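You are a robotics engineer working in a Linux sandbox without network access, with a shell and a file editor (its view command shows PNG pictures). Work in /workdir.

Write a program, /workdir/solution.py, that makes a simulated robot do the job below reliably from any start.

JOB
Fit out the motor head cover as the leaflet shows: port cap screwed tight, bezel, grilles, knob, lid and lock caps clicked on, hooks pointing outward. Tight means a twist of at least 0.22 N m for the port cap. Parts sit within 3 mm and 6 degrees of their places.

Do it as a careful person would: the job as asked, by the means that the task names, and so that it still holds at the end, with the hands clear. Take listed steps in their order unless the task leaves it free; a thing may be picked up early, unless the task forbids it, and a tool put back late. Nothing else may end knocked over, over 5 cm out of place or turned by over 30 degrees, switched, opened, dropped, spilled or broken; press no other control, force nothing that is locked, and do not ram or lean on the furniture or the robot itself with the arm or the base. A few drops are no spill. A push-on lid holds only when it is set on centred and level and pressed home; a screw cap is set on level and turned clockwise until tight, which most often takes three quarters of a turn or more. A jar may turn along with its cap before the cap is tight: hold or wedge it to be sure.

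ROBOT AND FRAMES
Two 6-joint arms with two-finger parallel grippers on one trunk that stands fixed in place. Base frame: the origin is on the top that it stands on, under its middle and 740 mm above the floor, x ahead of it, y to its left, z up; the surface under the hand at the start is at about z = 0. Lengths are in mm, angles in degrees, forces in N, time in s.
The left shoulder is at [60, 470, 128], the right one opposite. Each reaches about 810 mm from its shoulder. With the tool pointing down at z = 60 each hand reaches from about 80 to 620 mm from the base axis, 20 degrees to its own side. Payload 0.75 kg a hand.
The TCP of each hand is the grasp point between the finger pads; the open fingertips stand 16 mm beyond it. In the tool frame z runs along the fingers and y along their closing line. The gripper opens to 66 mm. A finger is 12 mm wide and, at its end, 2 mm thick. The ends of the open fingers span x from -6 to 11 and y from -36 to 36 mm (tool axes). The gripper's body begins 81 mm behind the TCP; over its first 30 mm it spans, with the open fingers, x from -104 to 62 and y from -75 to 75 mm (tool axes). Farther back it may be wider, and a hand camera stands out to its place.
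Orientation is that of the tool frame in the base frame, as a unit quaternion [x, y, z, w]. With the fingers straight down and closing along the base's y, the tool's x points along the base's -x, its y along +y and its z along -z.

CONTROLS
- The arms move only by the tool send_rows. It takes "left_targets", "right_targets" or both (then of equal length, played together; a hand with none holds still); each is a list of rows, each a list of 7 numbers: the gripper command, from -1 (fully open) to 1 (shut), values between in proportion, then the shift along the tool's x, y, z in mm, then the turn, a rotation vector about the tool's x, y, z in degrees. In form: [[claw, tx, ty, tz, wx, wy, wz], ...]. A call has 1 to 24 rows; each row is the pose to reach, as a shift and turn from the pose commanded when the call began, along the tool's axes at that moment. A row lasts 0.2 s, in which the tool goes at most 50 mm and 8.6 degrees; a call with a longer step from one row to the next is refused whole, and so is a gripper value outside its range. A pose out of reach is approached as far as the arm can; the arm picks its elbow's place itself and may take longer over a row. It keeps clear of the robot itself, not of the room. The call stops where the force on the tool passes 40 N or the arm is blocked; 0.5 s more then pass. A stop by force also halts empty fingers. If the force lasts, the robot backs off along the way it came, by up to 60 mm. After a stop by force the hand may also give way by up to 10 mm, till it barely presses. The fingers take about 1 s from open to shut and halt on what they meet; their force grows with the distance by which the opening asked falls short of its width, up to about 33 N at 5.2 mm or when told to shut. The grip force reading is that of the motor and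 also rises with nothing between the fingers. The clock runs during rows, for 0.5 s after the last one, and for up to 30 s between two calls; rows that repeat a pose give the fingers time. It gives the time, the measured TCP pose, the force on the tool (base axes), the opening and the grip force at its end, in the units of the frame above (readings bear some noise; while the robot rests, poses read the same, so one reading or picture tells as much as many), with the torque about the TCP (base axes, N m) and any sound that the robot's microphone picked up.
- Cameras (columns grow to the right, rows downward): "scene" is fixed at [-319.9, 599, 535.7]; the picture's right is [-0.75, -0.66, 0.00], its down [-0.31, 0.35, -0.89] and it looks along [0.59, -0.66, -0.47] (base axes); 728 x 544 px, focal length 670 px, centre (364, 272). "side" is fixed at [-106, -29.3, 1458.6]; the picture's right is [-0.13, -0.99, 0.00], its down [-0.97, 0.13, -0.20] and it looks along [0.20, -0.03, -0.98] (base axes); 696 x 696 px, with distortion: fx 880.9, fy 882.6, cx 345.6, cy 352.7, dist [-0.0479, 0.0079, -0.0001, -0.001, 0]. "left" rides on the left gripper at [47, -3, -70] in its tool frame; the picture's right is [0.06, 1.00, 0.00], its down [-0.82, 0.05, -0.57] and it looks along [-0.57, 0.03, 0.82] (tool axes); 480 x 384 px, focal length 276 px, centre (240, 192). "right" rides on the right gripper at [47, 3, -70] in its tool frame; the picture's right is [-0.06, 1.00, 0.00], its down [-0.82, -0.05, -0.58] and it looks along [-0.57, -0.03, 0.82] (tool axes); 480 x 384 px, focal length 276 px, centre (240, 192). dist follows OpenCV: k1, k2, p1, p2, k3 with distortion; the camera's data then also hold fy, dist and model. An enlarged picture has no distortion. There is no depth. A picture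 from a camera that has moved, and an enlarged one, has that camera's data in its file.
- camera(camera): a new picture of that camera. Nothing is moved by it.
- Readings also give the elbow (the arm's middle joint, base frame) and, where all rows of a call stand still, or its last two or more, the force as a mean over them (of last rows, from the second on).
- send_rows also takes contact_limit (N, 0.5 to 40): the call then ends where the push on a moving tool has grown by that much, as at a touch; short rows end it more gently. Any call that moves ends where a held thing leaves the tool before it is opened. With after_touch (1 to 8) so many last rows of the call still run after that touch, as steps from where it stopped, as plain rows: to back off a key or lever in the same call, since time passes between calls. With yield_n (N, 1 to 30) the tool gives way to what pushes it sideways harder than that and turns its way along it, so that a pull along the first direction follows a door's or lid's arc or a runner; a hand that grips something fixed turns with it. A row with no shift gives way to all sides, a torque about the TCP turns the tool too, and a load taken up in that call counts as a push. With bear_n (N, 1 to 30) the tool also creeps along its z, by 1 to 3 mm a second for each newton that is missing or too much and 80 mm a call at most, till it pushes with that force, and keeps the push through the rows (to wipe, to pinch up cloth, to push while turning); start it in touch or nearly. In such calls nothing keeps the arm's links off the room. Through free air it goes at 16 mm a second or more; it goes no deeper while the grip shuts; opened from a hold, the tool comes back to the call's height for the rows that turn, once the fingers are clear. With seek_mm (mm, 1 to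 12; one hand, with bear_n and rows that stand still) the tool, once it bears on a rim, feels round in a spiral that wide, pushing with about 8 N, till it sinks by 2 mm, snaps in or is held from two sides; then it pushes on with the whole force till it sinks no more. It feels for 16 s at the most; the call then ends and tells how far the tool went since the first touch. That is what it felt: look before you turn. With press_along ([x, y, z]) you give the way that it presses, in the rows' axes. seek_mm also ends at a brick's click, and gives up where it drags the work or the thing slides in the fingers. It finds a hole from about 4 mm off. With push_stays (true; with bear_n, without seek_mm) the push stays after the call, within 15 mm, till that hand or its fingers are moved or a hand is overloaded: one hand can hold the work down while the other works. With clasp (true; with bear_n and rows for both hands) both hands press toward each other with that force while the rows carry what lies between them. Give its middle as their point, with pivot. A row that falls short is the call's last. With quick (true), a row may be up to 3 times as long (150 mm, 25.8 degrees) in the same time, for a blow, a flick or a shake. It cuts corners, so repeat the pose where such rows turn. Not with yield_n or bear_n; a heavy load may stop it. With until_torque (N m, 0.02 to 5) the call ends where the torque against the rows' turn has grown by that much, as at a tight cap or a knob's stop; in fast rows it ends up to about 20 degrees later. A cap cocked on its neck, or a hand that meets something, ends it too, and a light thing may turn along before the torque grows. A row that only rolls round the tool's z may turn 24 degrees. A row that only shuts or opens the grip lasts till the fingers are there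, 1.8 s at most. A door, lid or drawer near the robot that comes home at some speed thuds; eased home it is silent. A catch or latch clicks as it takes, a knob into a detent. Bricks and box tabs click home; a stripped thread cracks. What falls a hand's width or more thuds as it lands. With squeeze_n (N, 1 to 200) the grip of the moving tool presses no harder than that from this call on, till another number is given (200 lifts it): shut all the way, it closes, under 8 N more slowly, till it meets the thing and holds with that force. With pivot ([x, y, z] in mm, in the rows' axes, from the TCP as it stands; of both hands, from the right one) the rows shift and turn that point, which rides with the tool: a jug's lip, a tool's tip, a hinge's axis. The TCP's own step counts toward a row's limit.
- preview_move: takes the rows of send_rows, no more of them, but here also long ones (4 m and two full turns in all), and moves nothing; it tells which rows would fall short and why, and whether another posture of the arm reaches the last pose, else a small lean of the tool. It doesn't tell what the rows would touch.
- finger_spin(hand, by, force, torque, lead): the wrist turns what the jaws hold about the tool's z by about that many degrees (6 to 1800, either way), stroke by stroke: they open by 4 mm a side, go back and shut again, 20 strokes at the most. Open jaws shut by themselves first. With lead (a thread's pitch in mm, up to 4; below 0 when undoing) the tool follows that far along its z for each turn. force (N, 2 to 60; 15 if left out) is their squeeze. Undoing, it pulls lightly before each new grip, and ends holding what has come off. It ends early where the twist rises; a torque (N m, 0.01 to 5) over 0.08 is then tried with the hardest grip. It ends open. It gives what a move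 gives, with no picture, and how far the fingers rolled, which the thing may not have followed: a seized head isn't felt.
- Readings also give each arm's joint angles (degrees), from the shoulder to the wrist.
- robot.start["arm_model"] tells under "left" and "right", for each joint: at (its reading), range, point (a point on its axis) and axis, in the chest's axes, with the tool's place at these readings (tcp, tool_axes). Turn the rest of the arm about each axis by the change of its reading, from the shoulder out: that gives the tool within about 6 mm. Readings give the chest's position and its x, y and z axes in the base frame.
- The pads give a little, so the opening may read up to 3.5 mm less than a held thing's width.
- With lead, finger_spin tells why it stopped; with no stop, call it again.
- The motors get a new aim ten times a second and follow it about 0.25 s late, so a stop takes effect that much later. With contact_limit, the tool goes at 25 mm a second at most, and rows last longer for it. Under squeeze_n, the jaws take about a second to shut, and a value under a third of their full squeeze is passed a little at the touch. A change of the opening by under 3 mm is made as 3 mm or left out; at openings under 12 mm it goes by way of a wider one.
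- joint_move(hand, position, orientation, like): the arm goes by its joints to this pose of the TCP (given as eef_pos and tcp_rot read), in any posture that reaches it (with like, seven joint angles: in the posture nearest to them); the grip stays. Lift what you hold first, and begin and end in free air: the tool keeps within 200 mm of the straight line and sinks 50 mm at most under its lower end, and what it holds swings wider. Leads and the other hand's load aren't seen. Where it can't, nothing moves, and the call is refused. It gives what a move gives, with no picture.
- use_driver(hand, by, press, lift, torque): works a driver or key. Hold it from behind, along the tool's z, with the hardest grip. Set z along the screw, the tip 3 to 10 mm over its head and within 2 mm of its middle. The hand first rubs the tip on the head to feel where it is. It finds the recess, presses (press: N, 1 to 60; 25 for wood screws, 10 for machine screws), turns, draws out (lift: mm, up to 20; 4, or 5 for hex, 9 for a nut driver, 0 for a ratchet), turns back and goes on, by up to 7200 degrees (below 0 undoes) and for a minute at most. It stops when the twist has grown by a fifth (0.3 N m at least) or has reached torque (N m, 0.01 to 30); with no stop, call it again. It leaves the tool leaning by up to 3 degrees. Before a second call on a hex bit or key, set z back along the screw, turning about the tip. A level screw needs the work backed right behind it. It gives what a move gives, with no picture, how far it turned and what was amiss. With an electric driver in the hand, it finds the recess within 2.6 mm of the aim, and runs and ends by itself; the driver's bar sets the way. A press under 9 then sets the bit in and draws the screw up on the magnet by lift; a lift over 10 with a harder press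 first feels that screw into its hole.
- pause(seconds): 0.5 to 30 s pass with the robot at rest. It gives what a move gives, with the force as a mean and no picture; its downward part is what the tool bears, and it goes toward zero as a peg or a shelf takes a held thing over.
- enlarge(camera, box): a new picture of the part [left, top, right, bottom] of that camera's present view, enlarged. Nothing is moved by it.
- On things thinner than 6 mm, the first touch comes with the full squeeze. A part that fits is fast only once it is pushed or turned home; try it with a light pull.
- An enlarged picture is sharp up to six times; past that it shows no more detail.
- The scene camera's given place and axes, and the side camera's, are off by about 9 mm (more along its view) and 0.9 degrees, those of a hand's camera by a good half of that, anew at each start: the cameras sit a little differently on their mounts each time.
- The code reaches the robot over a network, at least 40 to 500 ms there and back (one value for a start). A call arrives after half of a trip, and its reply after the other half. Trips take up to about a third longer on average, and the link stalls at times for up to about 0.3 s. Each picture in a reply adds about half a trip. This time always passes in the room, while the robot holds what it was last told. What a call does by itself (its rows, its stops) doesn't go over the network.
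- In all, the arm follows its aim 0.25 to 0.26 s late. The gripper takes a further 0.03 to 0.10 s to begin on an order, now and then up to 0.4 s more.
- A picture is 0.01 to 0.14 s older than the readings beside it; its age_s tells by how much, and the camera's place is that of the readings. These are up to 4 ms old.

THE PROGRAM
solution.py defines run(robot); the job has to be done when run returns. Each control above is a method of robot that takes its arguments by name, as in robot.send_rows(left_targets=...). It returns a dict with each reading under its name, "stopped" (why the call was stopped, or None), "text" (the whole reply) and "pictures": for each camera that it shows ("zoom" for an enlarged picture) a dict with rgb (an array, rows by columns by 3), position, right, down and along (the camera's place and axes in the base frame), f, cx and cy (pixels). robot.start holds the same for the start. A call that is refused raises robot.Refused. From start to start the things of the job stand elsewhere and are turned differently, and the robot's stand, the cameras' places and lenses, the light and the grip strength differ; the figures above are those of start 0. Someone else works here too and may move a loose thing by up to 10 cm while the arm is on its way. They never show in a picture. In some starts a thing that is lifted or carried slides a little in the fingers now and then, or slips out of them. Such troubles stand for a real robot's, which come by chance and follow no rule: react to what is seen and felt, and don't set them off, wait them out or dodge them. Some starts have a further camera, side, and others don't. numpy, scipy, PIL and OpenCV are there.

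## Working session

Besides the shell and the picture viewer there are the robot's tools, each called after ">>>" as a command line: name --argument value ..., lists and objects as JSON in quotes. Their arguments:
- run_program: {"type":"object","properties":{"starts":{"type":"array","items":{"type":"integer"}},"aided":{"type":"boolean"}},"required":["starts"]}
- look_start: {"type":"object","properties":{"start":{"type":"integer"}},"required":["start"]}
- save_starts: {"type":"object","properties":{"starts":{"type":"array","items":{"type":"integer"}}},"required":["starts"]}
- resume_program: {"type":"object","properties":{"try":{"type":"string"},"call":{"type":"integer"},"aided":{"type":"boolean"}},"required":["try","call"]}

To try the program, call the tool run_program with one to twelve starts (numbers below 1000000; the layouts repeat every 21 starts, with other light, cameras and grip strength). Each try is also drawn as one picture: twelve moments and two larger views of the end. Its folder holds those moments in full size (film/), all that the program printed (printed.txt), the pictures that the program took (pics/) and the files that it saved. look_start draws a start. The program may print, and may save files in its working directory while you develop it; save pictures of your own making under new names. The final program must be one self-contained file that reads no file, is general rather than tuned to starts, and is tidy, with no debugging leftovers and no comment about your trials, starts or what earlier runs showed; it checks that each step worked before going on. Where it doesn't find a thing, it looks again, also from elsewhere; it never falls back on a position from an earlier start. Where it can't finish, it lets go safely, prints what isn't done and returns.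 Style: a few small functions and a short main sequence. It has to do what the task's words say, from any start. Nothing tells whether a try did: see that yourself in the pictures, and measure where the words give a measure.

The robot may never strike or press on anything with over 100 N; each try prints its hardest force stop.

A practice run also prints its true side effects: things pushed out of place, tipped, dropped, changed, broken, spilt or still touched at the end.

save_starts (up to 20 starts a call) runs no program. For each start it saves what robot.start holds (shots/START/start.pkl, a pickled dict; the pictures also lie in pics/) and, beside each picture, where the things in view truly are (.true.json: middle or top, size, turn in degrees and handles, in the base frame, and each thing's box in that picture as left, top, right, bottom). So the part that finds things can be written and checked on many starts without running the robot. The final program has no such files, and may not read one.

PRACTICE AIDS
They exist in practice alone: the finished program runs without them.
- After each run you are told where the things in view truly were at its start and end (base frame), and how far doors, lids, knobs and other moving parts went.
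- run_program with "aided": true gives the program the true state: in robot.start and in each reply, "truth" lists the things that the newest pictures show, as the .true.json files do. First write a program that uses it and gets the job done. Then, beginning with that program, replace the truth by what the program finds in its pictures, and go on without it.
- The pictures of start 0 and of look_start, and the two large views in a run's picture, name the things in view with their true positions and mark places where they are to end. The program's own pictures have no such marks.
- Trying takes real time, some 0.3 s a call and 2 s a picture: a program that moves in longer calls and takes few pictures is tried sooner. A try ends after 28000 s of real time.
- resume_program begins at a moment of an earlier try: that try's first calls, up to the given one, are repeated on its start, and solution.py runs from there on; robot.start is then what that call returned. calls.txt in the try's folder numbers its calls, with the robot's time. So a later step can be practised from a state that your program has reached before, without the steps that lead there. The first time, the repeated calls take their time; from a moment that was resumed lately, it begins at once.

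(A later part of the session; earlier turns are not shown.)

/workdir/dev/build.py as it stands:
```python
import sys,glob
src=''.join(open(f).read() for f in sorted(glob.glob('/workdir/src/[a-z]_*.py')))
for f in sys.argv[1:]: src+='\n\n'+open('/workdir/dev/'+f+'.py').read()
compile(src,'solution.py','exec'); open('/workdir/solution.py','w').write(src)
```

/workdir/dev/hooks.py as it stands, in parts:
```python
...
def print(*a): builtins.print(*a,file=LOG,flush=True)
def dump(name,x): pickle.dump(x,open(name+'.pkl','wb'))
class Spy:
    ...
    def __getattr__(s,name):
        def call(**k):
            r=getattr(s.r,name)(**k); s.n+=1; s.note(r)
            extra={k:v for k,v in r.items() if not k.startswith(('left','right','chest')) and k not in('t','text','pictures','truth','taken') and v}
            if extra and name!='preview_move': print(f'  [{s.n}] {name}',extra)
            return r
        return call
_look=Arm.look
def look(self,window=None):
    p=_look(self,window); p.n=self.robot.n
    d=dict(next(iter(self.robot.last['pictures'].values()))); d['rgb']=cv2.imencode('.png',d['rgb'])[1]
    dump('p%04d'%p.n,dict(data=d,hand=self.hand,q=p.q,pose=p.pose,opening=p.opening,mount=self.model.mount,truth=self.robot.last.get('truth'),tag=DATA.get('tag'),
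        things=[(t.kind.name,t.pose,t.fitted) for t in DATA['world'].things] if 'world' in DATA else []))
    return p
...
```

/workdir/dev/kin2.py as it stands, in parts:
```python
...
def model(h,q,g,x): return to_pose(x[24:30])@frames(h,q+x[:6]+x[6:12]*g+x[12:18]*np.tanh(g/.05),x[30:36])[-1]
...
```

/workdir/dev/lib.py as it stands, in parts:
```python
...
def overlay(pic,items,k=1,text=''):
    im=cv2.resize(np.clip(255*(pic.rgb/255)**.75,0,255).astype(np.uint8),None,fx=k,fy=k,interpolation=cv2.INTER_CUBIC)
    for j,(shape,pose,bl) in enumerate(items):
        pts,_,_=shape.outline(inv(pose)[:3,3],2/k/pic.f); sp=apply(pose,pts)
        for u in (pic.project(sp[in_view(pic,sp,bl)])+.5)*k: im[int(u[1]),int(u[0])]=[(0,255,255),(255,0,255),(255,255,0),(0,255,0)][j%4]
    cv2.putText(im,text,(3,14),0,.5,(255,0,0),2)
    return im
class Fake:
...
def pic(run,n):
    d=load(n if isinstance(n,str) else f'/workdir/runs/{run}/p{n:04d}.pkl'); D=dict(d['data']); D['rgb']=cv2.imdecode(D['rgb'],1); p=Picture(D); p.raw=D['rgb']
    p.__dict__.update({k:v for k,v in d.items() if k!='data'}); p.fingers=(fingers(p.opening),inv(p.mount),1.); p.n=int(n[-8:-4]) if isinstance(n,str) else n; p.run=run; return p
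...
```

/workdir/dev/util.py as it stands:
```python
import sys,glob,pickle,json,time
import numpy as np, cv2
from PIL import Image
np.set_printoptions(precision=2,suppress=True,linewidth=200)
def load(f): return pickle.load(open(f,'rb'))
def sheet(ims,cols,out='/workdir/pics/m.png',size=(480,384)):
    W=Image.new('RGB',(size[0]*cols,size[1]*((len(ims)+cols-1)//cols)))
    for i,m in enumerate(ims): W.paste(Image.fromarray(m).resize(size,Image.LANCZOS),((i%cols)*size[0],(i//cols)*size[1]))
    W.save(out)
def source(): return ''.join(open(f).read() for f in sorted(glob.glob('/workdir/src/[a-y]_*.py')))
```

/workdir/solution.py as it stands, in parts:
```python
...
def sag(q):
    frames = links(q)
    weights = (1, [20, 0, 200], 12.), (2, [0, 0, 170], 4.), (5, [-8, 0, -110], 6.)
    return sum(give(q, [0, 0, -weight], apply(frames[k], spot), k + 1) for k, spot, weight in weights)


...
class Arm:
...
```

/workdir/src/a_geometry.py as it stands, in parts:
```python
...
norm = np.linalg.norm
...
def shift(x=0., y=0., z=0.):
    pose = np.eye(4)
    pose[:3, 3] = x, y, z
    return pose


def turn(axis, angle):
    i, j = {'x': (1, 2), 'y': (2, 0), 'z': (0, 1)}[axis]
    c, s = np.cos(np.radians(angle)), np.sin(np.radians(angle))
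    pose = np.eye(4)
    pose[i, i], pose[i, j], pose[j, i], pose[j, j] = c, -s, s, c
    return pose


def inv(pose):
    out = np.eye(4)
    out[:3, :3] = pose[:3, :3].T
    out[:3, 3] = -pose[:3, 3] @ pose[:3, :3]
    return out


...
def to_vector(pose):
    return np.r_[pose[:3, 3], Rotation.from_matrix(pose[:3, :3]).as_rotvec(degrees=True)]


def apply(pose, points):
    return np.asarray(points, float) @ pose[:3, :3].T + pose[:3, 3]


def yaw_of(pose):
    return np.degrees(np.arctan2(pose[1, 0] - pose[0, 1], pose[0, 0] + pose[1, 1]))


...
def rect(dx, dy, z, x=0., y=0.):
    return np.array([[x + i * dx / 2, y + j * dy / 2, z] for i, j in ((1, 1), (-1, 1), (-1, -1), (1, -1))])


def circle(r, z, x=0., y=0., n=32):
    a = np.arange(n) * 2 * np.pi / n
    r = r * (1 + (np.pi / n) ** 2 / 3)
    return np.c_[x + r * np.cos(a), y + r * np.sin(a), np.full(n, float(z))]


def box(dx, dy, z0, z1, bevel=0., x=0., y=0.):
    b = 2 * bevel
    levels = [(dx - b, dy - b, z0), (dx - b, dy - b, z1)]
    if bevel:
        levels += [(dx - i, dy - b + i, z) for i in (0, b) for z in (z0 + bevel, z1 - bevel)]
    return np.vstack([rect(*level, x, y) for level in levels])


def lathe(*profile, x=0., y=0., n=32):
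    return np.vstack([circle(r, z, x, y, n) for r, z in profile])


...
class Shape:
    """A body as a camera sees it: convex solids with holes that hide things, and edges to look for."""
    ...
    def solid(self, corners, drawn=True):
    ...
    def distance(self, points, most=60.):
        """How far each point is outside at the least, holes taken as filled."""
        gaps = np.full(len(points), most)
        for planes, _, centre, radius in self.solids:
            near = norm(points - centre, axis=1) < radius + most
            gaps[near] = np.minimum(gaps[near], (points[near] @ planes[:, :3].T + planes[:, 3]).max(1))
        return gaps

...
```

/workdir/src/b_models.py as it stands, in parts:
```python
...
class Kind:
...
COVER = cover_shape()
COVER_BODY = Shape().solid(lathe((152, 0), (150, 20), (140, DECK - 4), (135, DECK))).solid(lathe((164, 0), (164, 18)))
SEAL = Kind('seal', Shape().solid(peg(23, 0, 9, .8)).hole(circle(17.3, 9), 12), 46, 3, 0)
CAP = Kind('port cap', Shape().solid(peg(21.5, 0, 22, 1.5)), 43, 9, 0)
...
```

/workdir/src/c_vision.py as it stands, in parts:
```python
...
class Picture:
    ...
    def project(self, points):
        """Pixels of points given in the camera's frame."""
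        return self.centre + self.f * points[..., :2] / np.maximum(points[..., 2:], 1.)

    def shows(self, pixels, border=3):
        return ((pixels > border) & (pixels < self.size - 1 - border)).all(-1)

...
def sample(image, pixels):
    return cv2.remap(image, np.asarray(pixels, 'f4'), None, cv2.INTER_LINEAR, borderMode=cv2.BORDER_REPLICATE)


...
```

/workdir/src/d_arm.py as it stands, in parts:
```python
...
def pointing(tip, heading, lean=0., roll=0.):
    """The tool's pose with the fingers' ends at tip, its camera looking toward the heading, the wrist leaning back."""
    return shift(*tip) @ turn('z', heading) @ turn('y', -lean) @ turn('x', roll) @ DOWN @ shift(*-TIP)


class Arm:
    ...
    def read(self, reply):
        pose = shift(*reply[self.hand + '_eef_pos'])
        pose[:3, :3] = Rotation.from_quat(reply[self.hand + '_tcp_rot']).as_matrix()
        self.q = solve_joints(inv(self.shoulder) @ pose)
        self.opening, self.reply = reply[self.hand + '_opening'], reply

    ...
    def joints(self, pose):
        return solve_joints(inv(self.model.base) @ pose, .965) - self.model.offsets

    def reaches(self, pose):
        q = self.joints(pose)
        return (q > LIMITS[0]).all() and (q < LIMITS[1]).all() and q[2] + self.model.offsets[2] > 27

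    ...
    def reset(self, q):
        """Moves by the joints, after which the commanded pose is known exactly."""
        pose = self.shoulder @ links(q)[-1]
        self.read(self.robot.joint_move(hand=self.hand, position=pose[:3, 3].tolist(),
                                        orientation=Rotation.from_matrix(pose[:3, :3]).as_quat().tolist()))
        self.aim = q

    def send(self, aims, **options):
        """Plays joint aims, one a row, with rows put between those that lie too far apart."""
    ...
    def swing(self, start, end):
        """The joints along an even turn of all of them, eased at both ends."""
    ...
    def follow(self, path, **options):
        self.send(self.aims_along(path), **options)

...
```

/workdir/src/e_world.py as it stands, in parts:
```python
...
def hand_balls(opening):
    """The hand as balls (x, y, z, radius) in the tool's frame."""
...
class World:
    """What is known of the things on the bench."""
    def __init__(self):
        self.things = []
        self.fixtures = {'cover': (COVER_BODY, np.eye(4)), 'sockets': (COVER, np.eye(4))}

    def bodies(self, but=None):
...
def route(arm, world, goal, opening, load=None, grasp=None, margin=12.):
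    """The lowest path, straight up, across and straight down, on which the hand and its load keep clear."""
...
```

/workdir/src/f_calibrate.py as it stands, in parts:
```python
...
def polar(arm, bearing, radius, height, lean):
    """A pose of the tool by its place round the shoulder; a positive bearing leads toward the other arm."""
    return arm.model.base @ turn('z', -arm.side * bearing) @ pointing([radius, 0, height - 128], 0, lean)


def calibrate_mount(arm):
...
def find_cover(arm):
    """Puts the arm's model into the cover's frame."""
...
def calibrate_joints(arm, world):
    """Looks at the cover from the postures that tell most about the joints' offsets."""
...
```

View /workdir/pics/m.png

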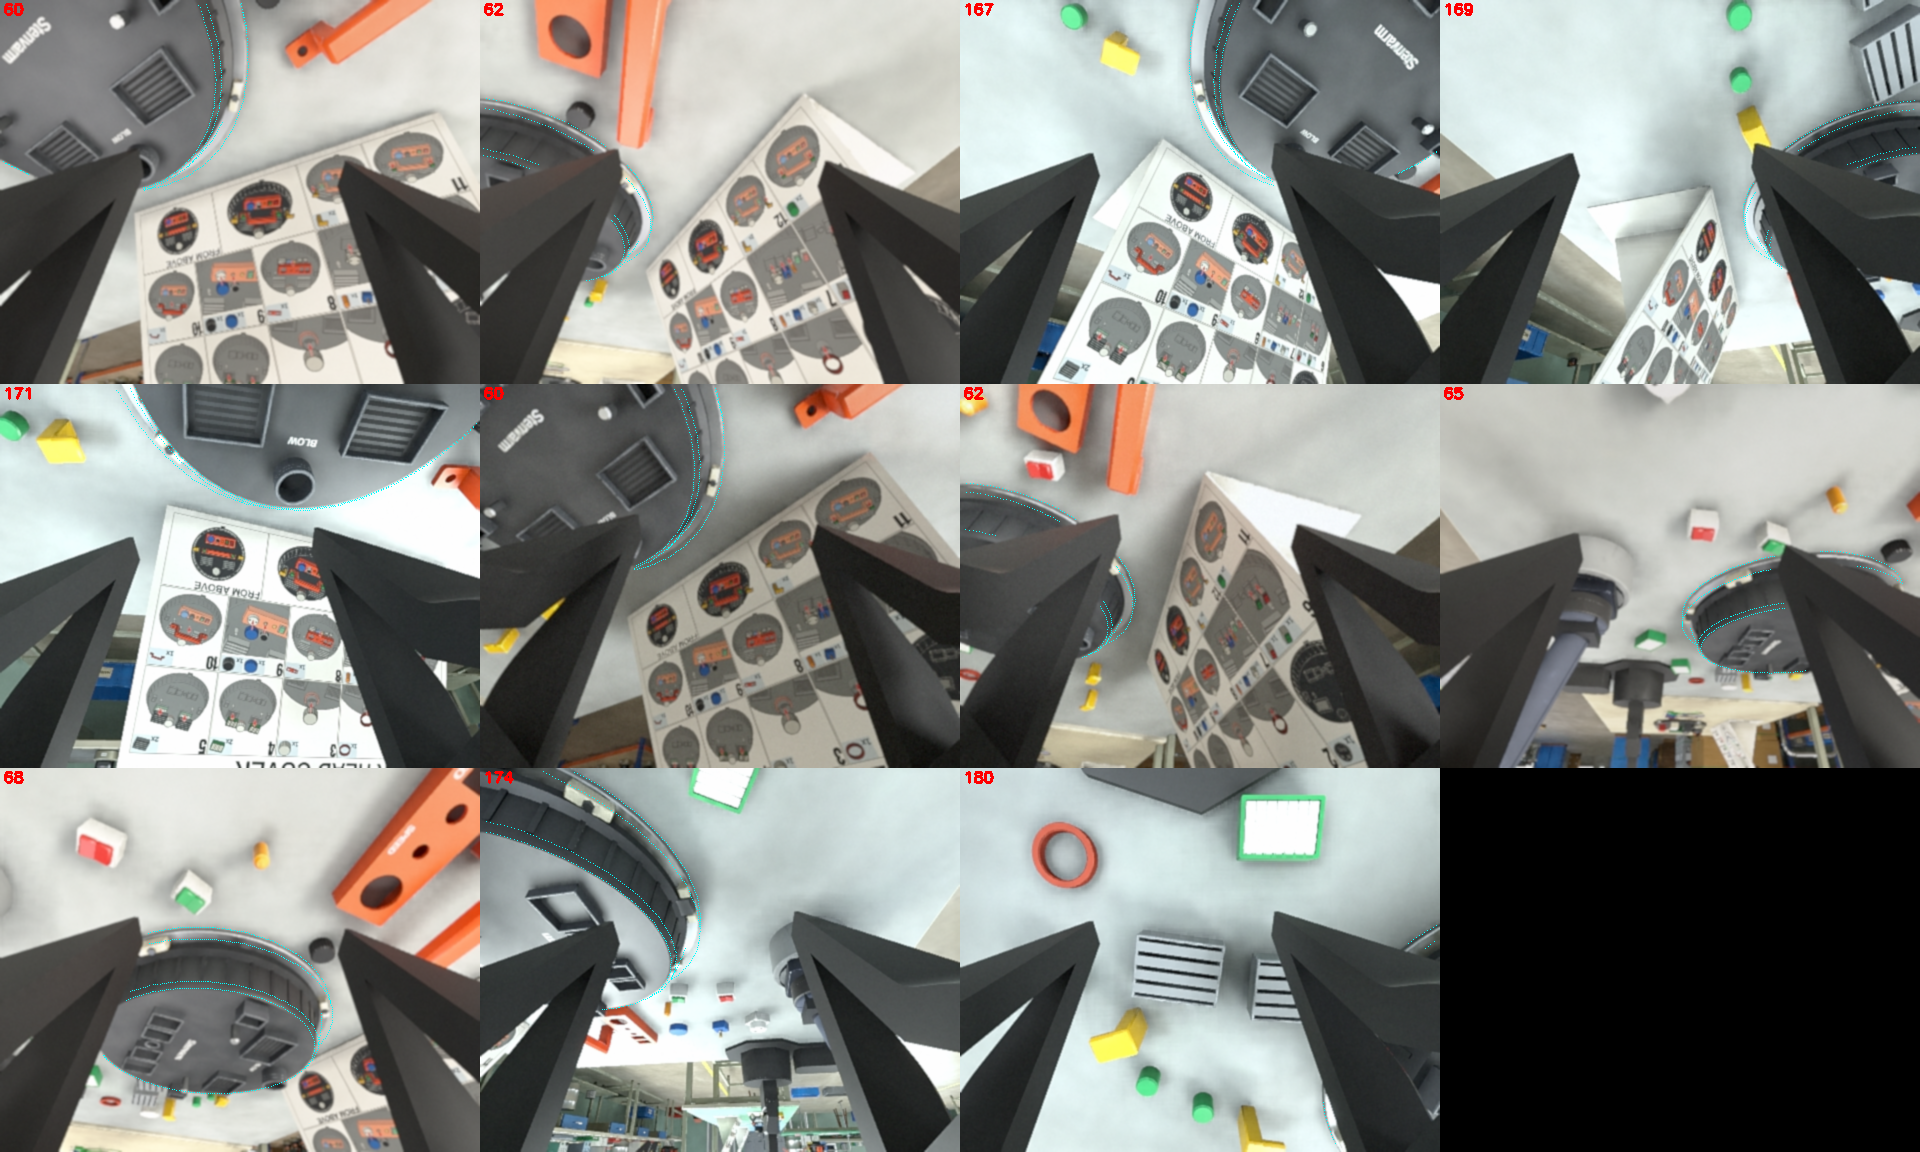

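```bash
cd /workdir/dev; cat > t3.py <<'E'
from lib import *
def ground(p,u,z=0):
    d=p.pose[:3,:3]@np.r_[(np.array(u)-p.centre)/p.f,1]; return p.pose[:3,3]+d*(z-p.pose[2,3])/d[2]
R='010_start11'
for n,u in((60,(135,213)),(60,(440,112)),(62,(325,93)),(167,(205,139)),(171,(166,121)),(62,(434,172)),(167,(133,220)),(169,(148,206))): print(n,ground(pic(R,n),u))
print([ground(pic('010_start8',n),u) for n,u in((60,(147,234)),(60,(387,70)),(62,(247,86)),(62,(400,130)))])
a,b=ground(pic(R,171),(166,121)),ground(pic(R,62),(325,93))
L=shift(*(a+b)/2)@turn('z',np.degrees(np.arctan2(b[1]-a[1],b[0]-a[0]))-90); print(to_vector(L),norm(a-b))
def rectify(p,lean):
    v,u=np.mgrid[330:-10:-.5,220:-220:-.5]; X=apply(inv(p.pose)@L@turn('y',lean),np.stack([0*u,u,v],-1)); px=p.project(X)
    return sample(p.rgb,px)*p.shows(px)[...,None]
A,B=pic(R,60),pic(R,167)
for lean in range(20,46,2):
    x,y=[rectify(p,lean)[350:640,500:800].mean(2).ravel() for p in(A,B)]; print(lean,np.corrcoef(x,y)[0,1].round(2),end='; ')
lean=max(np.arange(20,46,.5),key=lambda l:np.corrcoef(*[rectify(p,l)[350:640,500:800].mean(2).ravel() for p in(A,B)])[0,1]); print(lean)
bases=load(f'../runs/{R}/bases.pkl'); base=bases[0]@shift(-60,-470,-128)
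S=Picture(load('../shots/11/start.pkl')['pictures']['scene']); S.pose=base@S.pose
pole=Shape().solid(lathe((55,0),(55,45))).solid(lathe((40,45),(40,110))).solid(np.vstack([circle(22,110),circle(22,400,-30)]))
own=Shape().solid(lathe((103,0),(103,20),n=8)).solid(lathe((70,20),(70,80)))
ims=[rectify(p,lean).astype('u1') for p in(A,S)]+[overlay(p,[(pole,inv(p.pose)@base,()),(own,inv(p.pose)@base@shift(60,-470),()),(own,inv(p.pose)@base@shift(60,470),())][:k],2) for p,k in((pic(R,65),2),(S,3))]
sheet(ims,2,size=(880,680))
E
python3 t3.py
```

```text
60 [ 188.26 -123.85    0.  ]
60 [255.41 298.42   0.  ]
62 [253.2  296.11   0.  ]
167 [ 185.06 -118.25    0.  ]
171 [ 188.14 -123.92    0.  ]
62 [441.22 265.02   0.  ]
167 [ 381.93 -149.47    0.  ]
169 [ 370.94 -153.58    0.  ]
[array([ 238.13, -151.96,    0.  ]), array([180.53, 269.93,   0.  ]), array([178.59, 273.23,   0.  ]), array([366.86, 297.8 ,   0.  ])]
[220.67  86.1    0.     0.     0.    -8.81] 425.0401588446862
20 0.72; 22 0.78; 24 0.84; 26 0.91; 28 0.96; 30 0.87; 32 0.75; 34 0.67; 36 0.59; 38 0.53; 40 0.47; 42 0.42; 44 0.38; 28.0
```

View /workdir/pics/m.png

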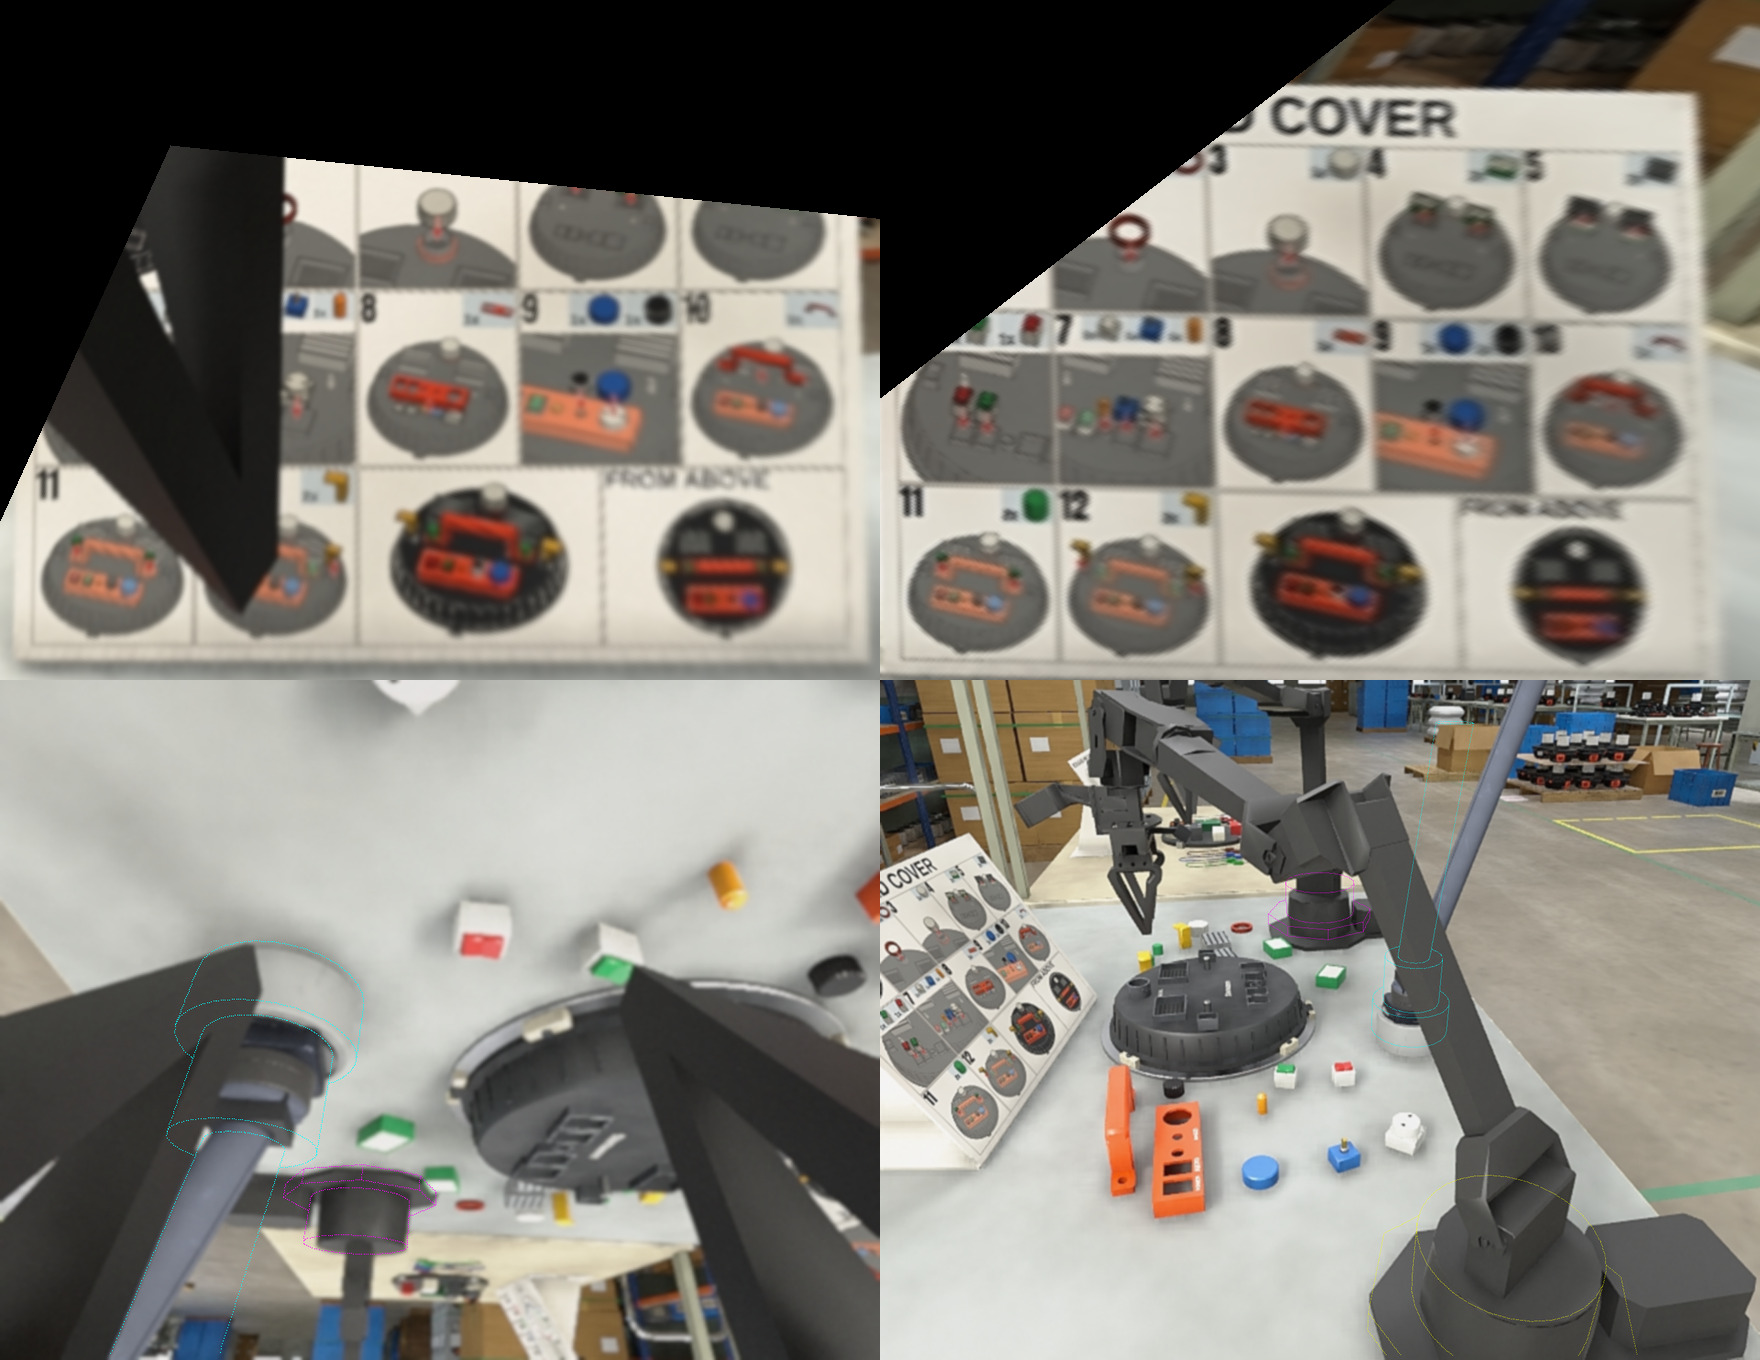

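```bash
cd /workdir
python3 - <<'E'
s=open('src/b_models.py').read()
s=s.replace('''SEAL = Kind(''','''POLE = Shape().solid(lathe((56, 0), (56, 45), (38, 110), n=16)).solid(np.vstack([circle(26, 110), circle(60, 700, -140)]))
ARM_BASE = Shape().solid(lathe((104, 0), (104, 20), n=16)).solid(lathe((70, 0), (70, 80), (50, 160), n=16))
ARM_BASE.solid(box(130, 110, 0, 45, 0, -135))
LEAFLET = Shape().solid(np.vstack([rect(192, 425, 0, 96), rect(10, 425, 266, 146)]))
UNSEEN_LEAFLET = Shape().solid(np.vstack([rect(200, 700, 0, 270), rect(50, 700, 290, 330)]))
SEAL = Kind(''')
s=s.replace("lathe((164, 0), (164, 18))","lathe((166, 0), (163, 18))")
open('src/b_models.py','w').write(s)
s=open('src/e_world.py').read()
s=s.replace("""{'cover': (COVER_BODY, np.eye(4)), 'sockets': (COVER, np.eye(4))}
""","""{'cover': (COVER_BODY, np.eye(4)), 'sockets': (COVER, np.eye(4)),
                         'leaflet': (UNSEEN_LEAFLET, np.eye(4))}
""")
open('src/e_world.py','w').write(s)
s=open('src/f_calibrate.py').read()
s+='''

def calibrate(arm, world):
    find_cover(arm)
    for refine in (True, False):
        stand = shift(*arm.model.base[:2, 3]) @ turn('z', yaw_of(arm.model.base))
        world.fixtures[arm.hand] = ARM_BASE, stand
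        world.fixtures['pole'] = POLE, stand @ shift(*-arm.shoulder[:2, 3])
        if refine:
            calibrate_joints(arm, world)
'''
open('src/f_calibrate.py','w').write(s)
s=open('dev/hooks.py').read()
s=s.replace("            return r\n","            if name=='send_rows' and 'out of reach' in r['text']: print(f'  [{s.n}] SHORT',[l for l in r['text'].split(chr(10)) if 'reach' in l])\n            return r\n")
open('dev/hooks.py','w').write(s)
E
cat > dev/x3.py <<'E'
def run(robot):
    robot=Spy(robot); world=World(); arms=[Arm(robot,h) for h in('left','right')]; jid=[]
    try:
        for a in arms:
            a.reset(a.joints(shift(z=20)@a.tool)); calibrate_mount(a)
        for a in arms:
            DATA['tag']='cal'; calibrate(a,world); print(a.hand,to_vector(a.model.base),a.model.offsets,a.model.values[11:],time.time()-T0)
            rng=np.random.default_rng(0)
            for k in range(8):
                for _ in range(500):
                    p=pointing([rng.uniform(-80,100),rng.uniform(-100,100),rng.uniform(95,110)],-90*a.side,rng.uniform(0,30))
                    if a.reaches(shift(z=20)@p): break
                a.follow(route(a,world,p,66)); q=a.joints(p)
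                amp,ks=[([.7,1,.5,.3,.3,.5],(1.1,-.95,.8,-.7,.6,-.5,.4,0)),([.6,1.3,.6,.3,.3,.5],(1.1,-.95,.8,-.7,.6,-.5,.4,0)),
                        ([.6,1.,.5,.3,.3,.5],(1.1,1.1,-.9,-.9,.7,.7,-.5,-.5,0)),([.6,1.3,-.6,.3,.3,.5],(1.1,-1,.9,-.82,.74,-.66,.58,-.5,.42,-.35,0))][k%4]
                a.send([q-sag(q)+np.array(amp)*c for c in ks]); jid.append((k%4,a.hand,a.aim,a.q))
            DATA['tag']='leaf'; p=pointing([40,130*a.side,230],-35*a.side,5)
            a.follow(route(a,world,p,66)); a.look()
            DATA['tag']='survey'
            for b,r,z,ln in((45,380,220,-15),(68,350,220,-15),(92,310,220,-15),(100,170,220,-15),(60,170,220,-15),(20,170,220,-15),(-15,180,220,-15),(-3,370,220,-15),(22,380,220,-15)):
                a.follow(a.swing(a.tool,polar(a,b,r,z,ln))); a.look()
            a.follow(a.swing(a.tool,polar(a,5,270,200,-25)))
    except Exception: print(traceback.format_exc())
    dump('jid',jid); dump('models',{a.hand:a.model.__dict__ for a in arms}); print(time.time()-T0)
E
python3 - <<'E'
import sys; sys.path.insert(0,'/workdir/dev')
from lib import *
a=Arm(Fake(0),'left')
for b,r,z,ln in((45,380,220,-15),(68,350,220,-15),(92,310,220,-15),(100,170,220,-15),(22,380,220,-15),(20,300,300,-20)):
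    p=polar(a,b,r,z,ln); B=hand_balls(66); print(a.joints(p),apply(p,B[6,:3]),(POLE.distance(apply(p,B[:,:3]),200.)-B[:,3]).min())
E
python3 dev/build.py hooks x3
```

```text
[-45.    16.1   68.58   0.   110.32  -0.  ] [407.3  122.7  318.59] 162.0
[-68.     9.74  77.61   0.   107.65   0.  ] [232.75  42.42 318.59] 162.0
[-92.     1.83  87.89  -0.   105.28   0.  ] [ 45.3   49.1  318.59] 38.013760405138825
[-100.    -24.62  114.3    -0.    105.32    0.  ] [ 11.18 193.12 318.59] 134.44584386554885
[-22.    16.1   68.58   0.   110.32   0.  ] [515.39 286.01 318.59] 162.0
[-20.     5.49  68.94  -0.   125.57  -0.  ] [454.04 326.58 388.53] 162.0
```

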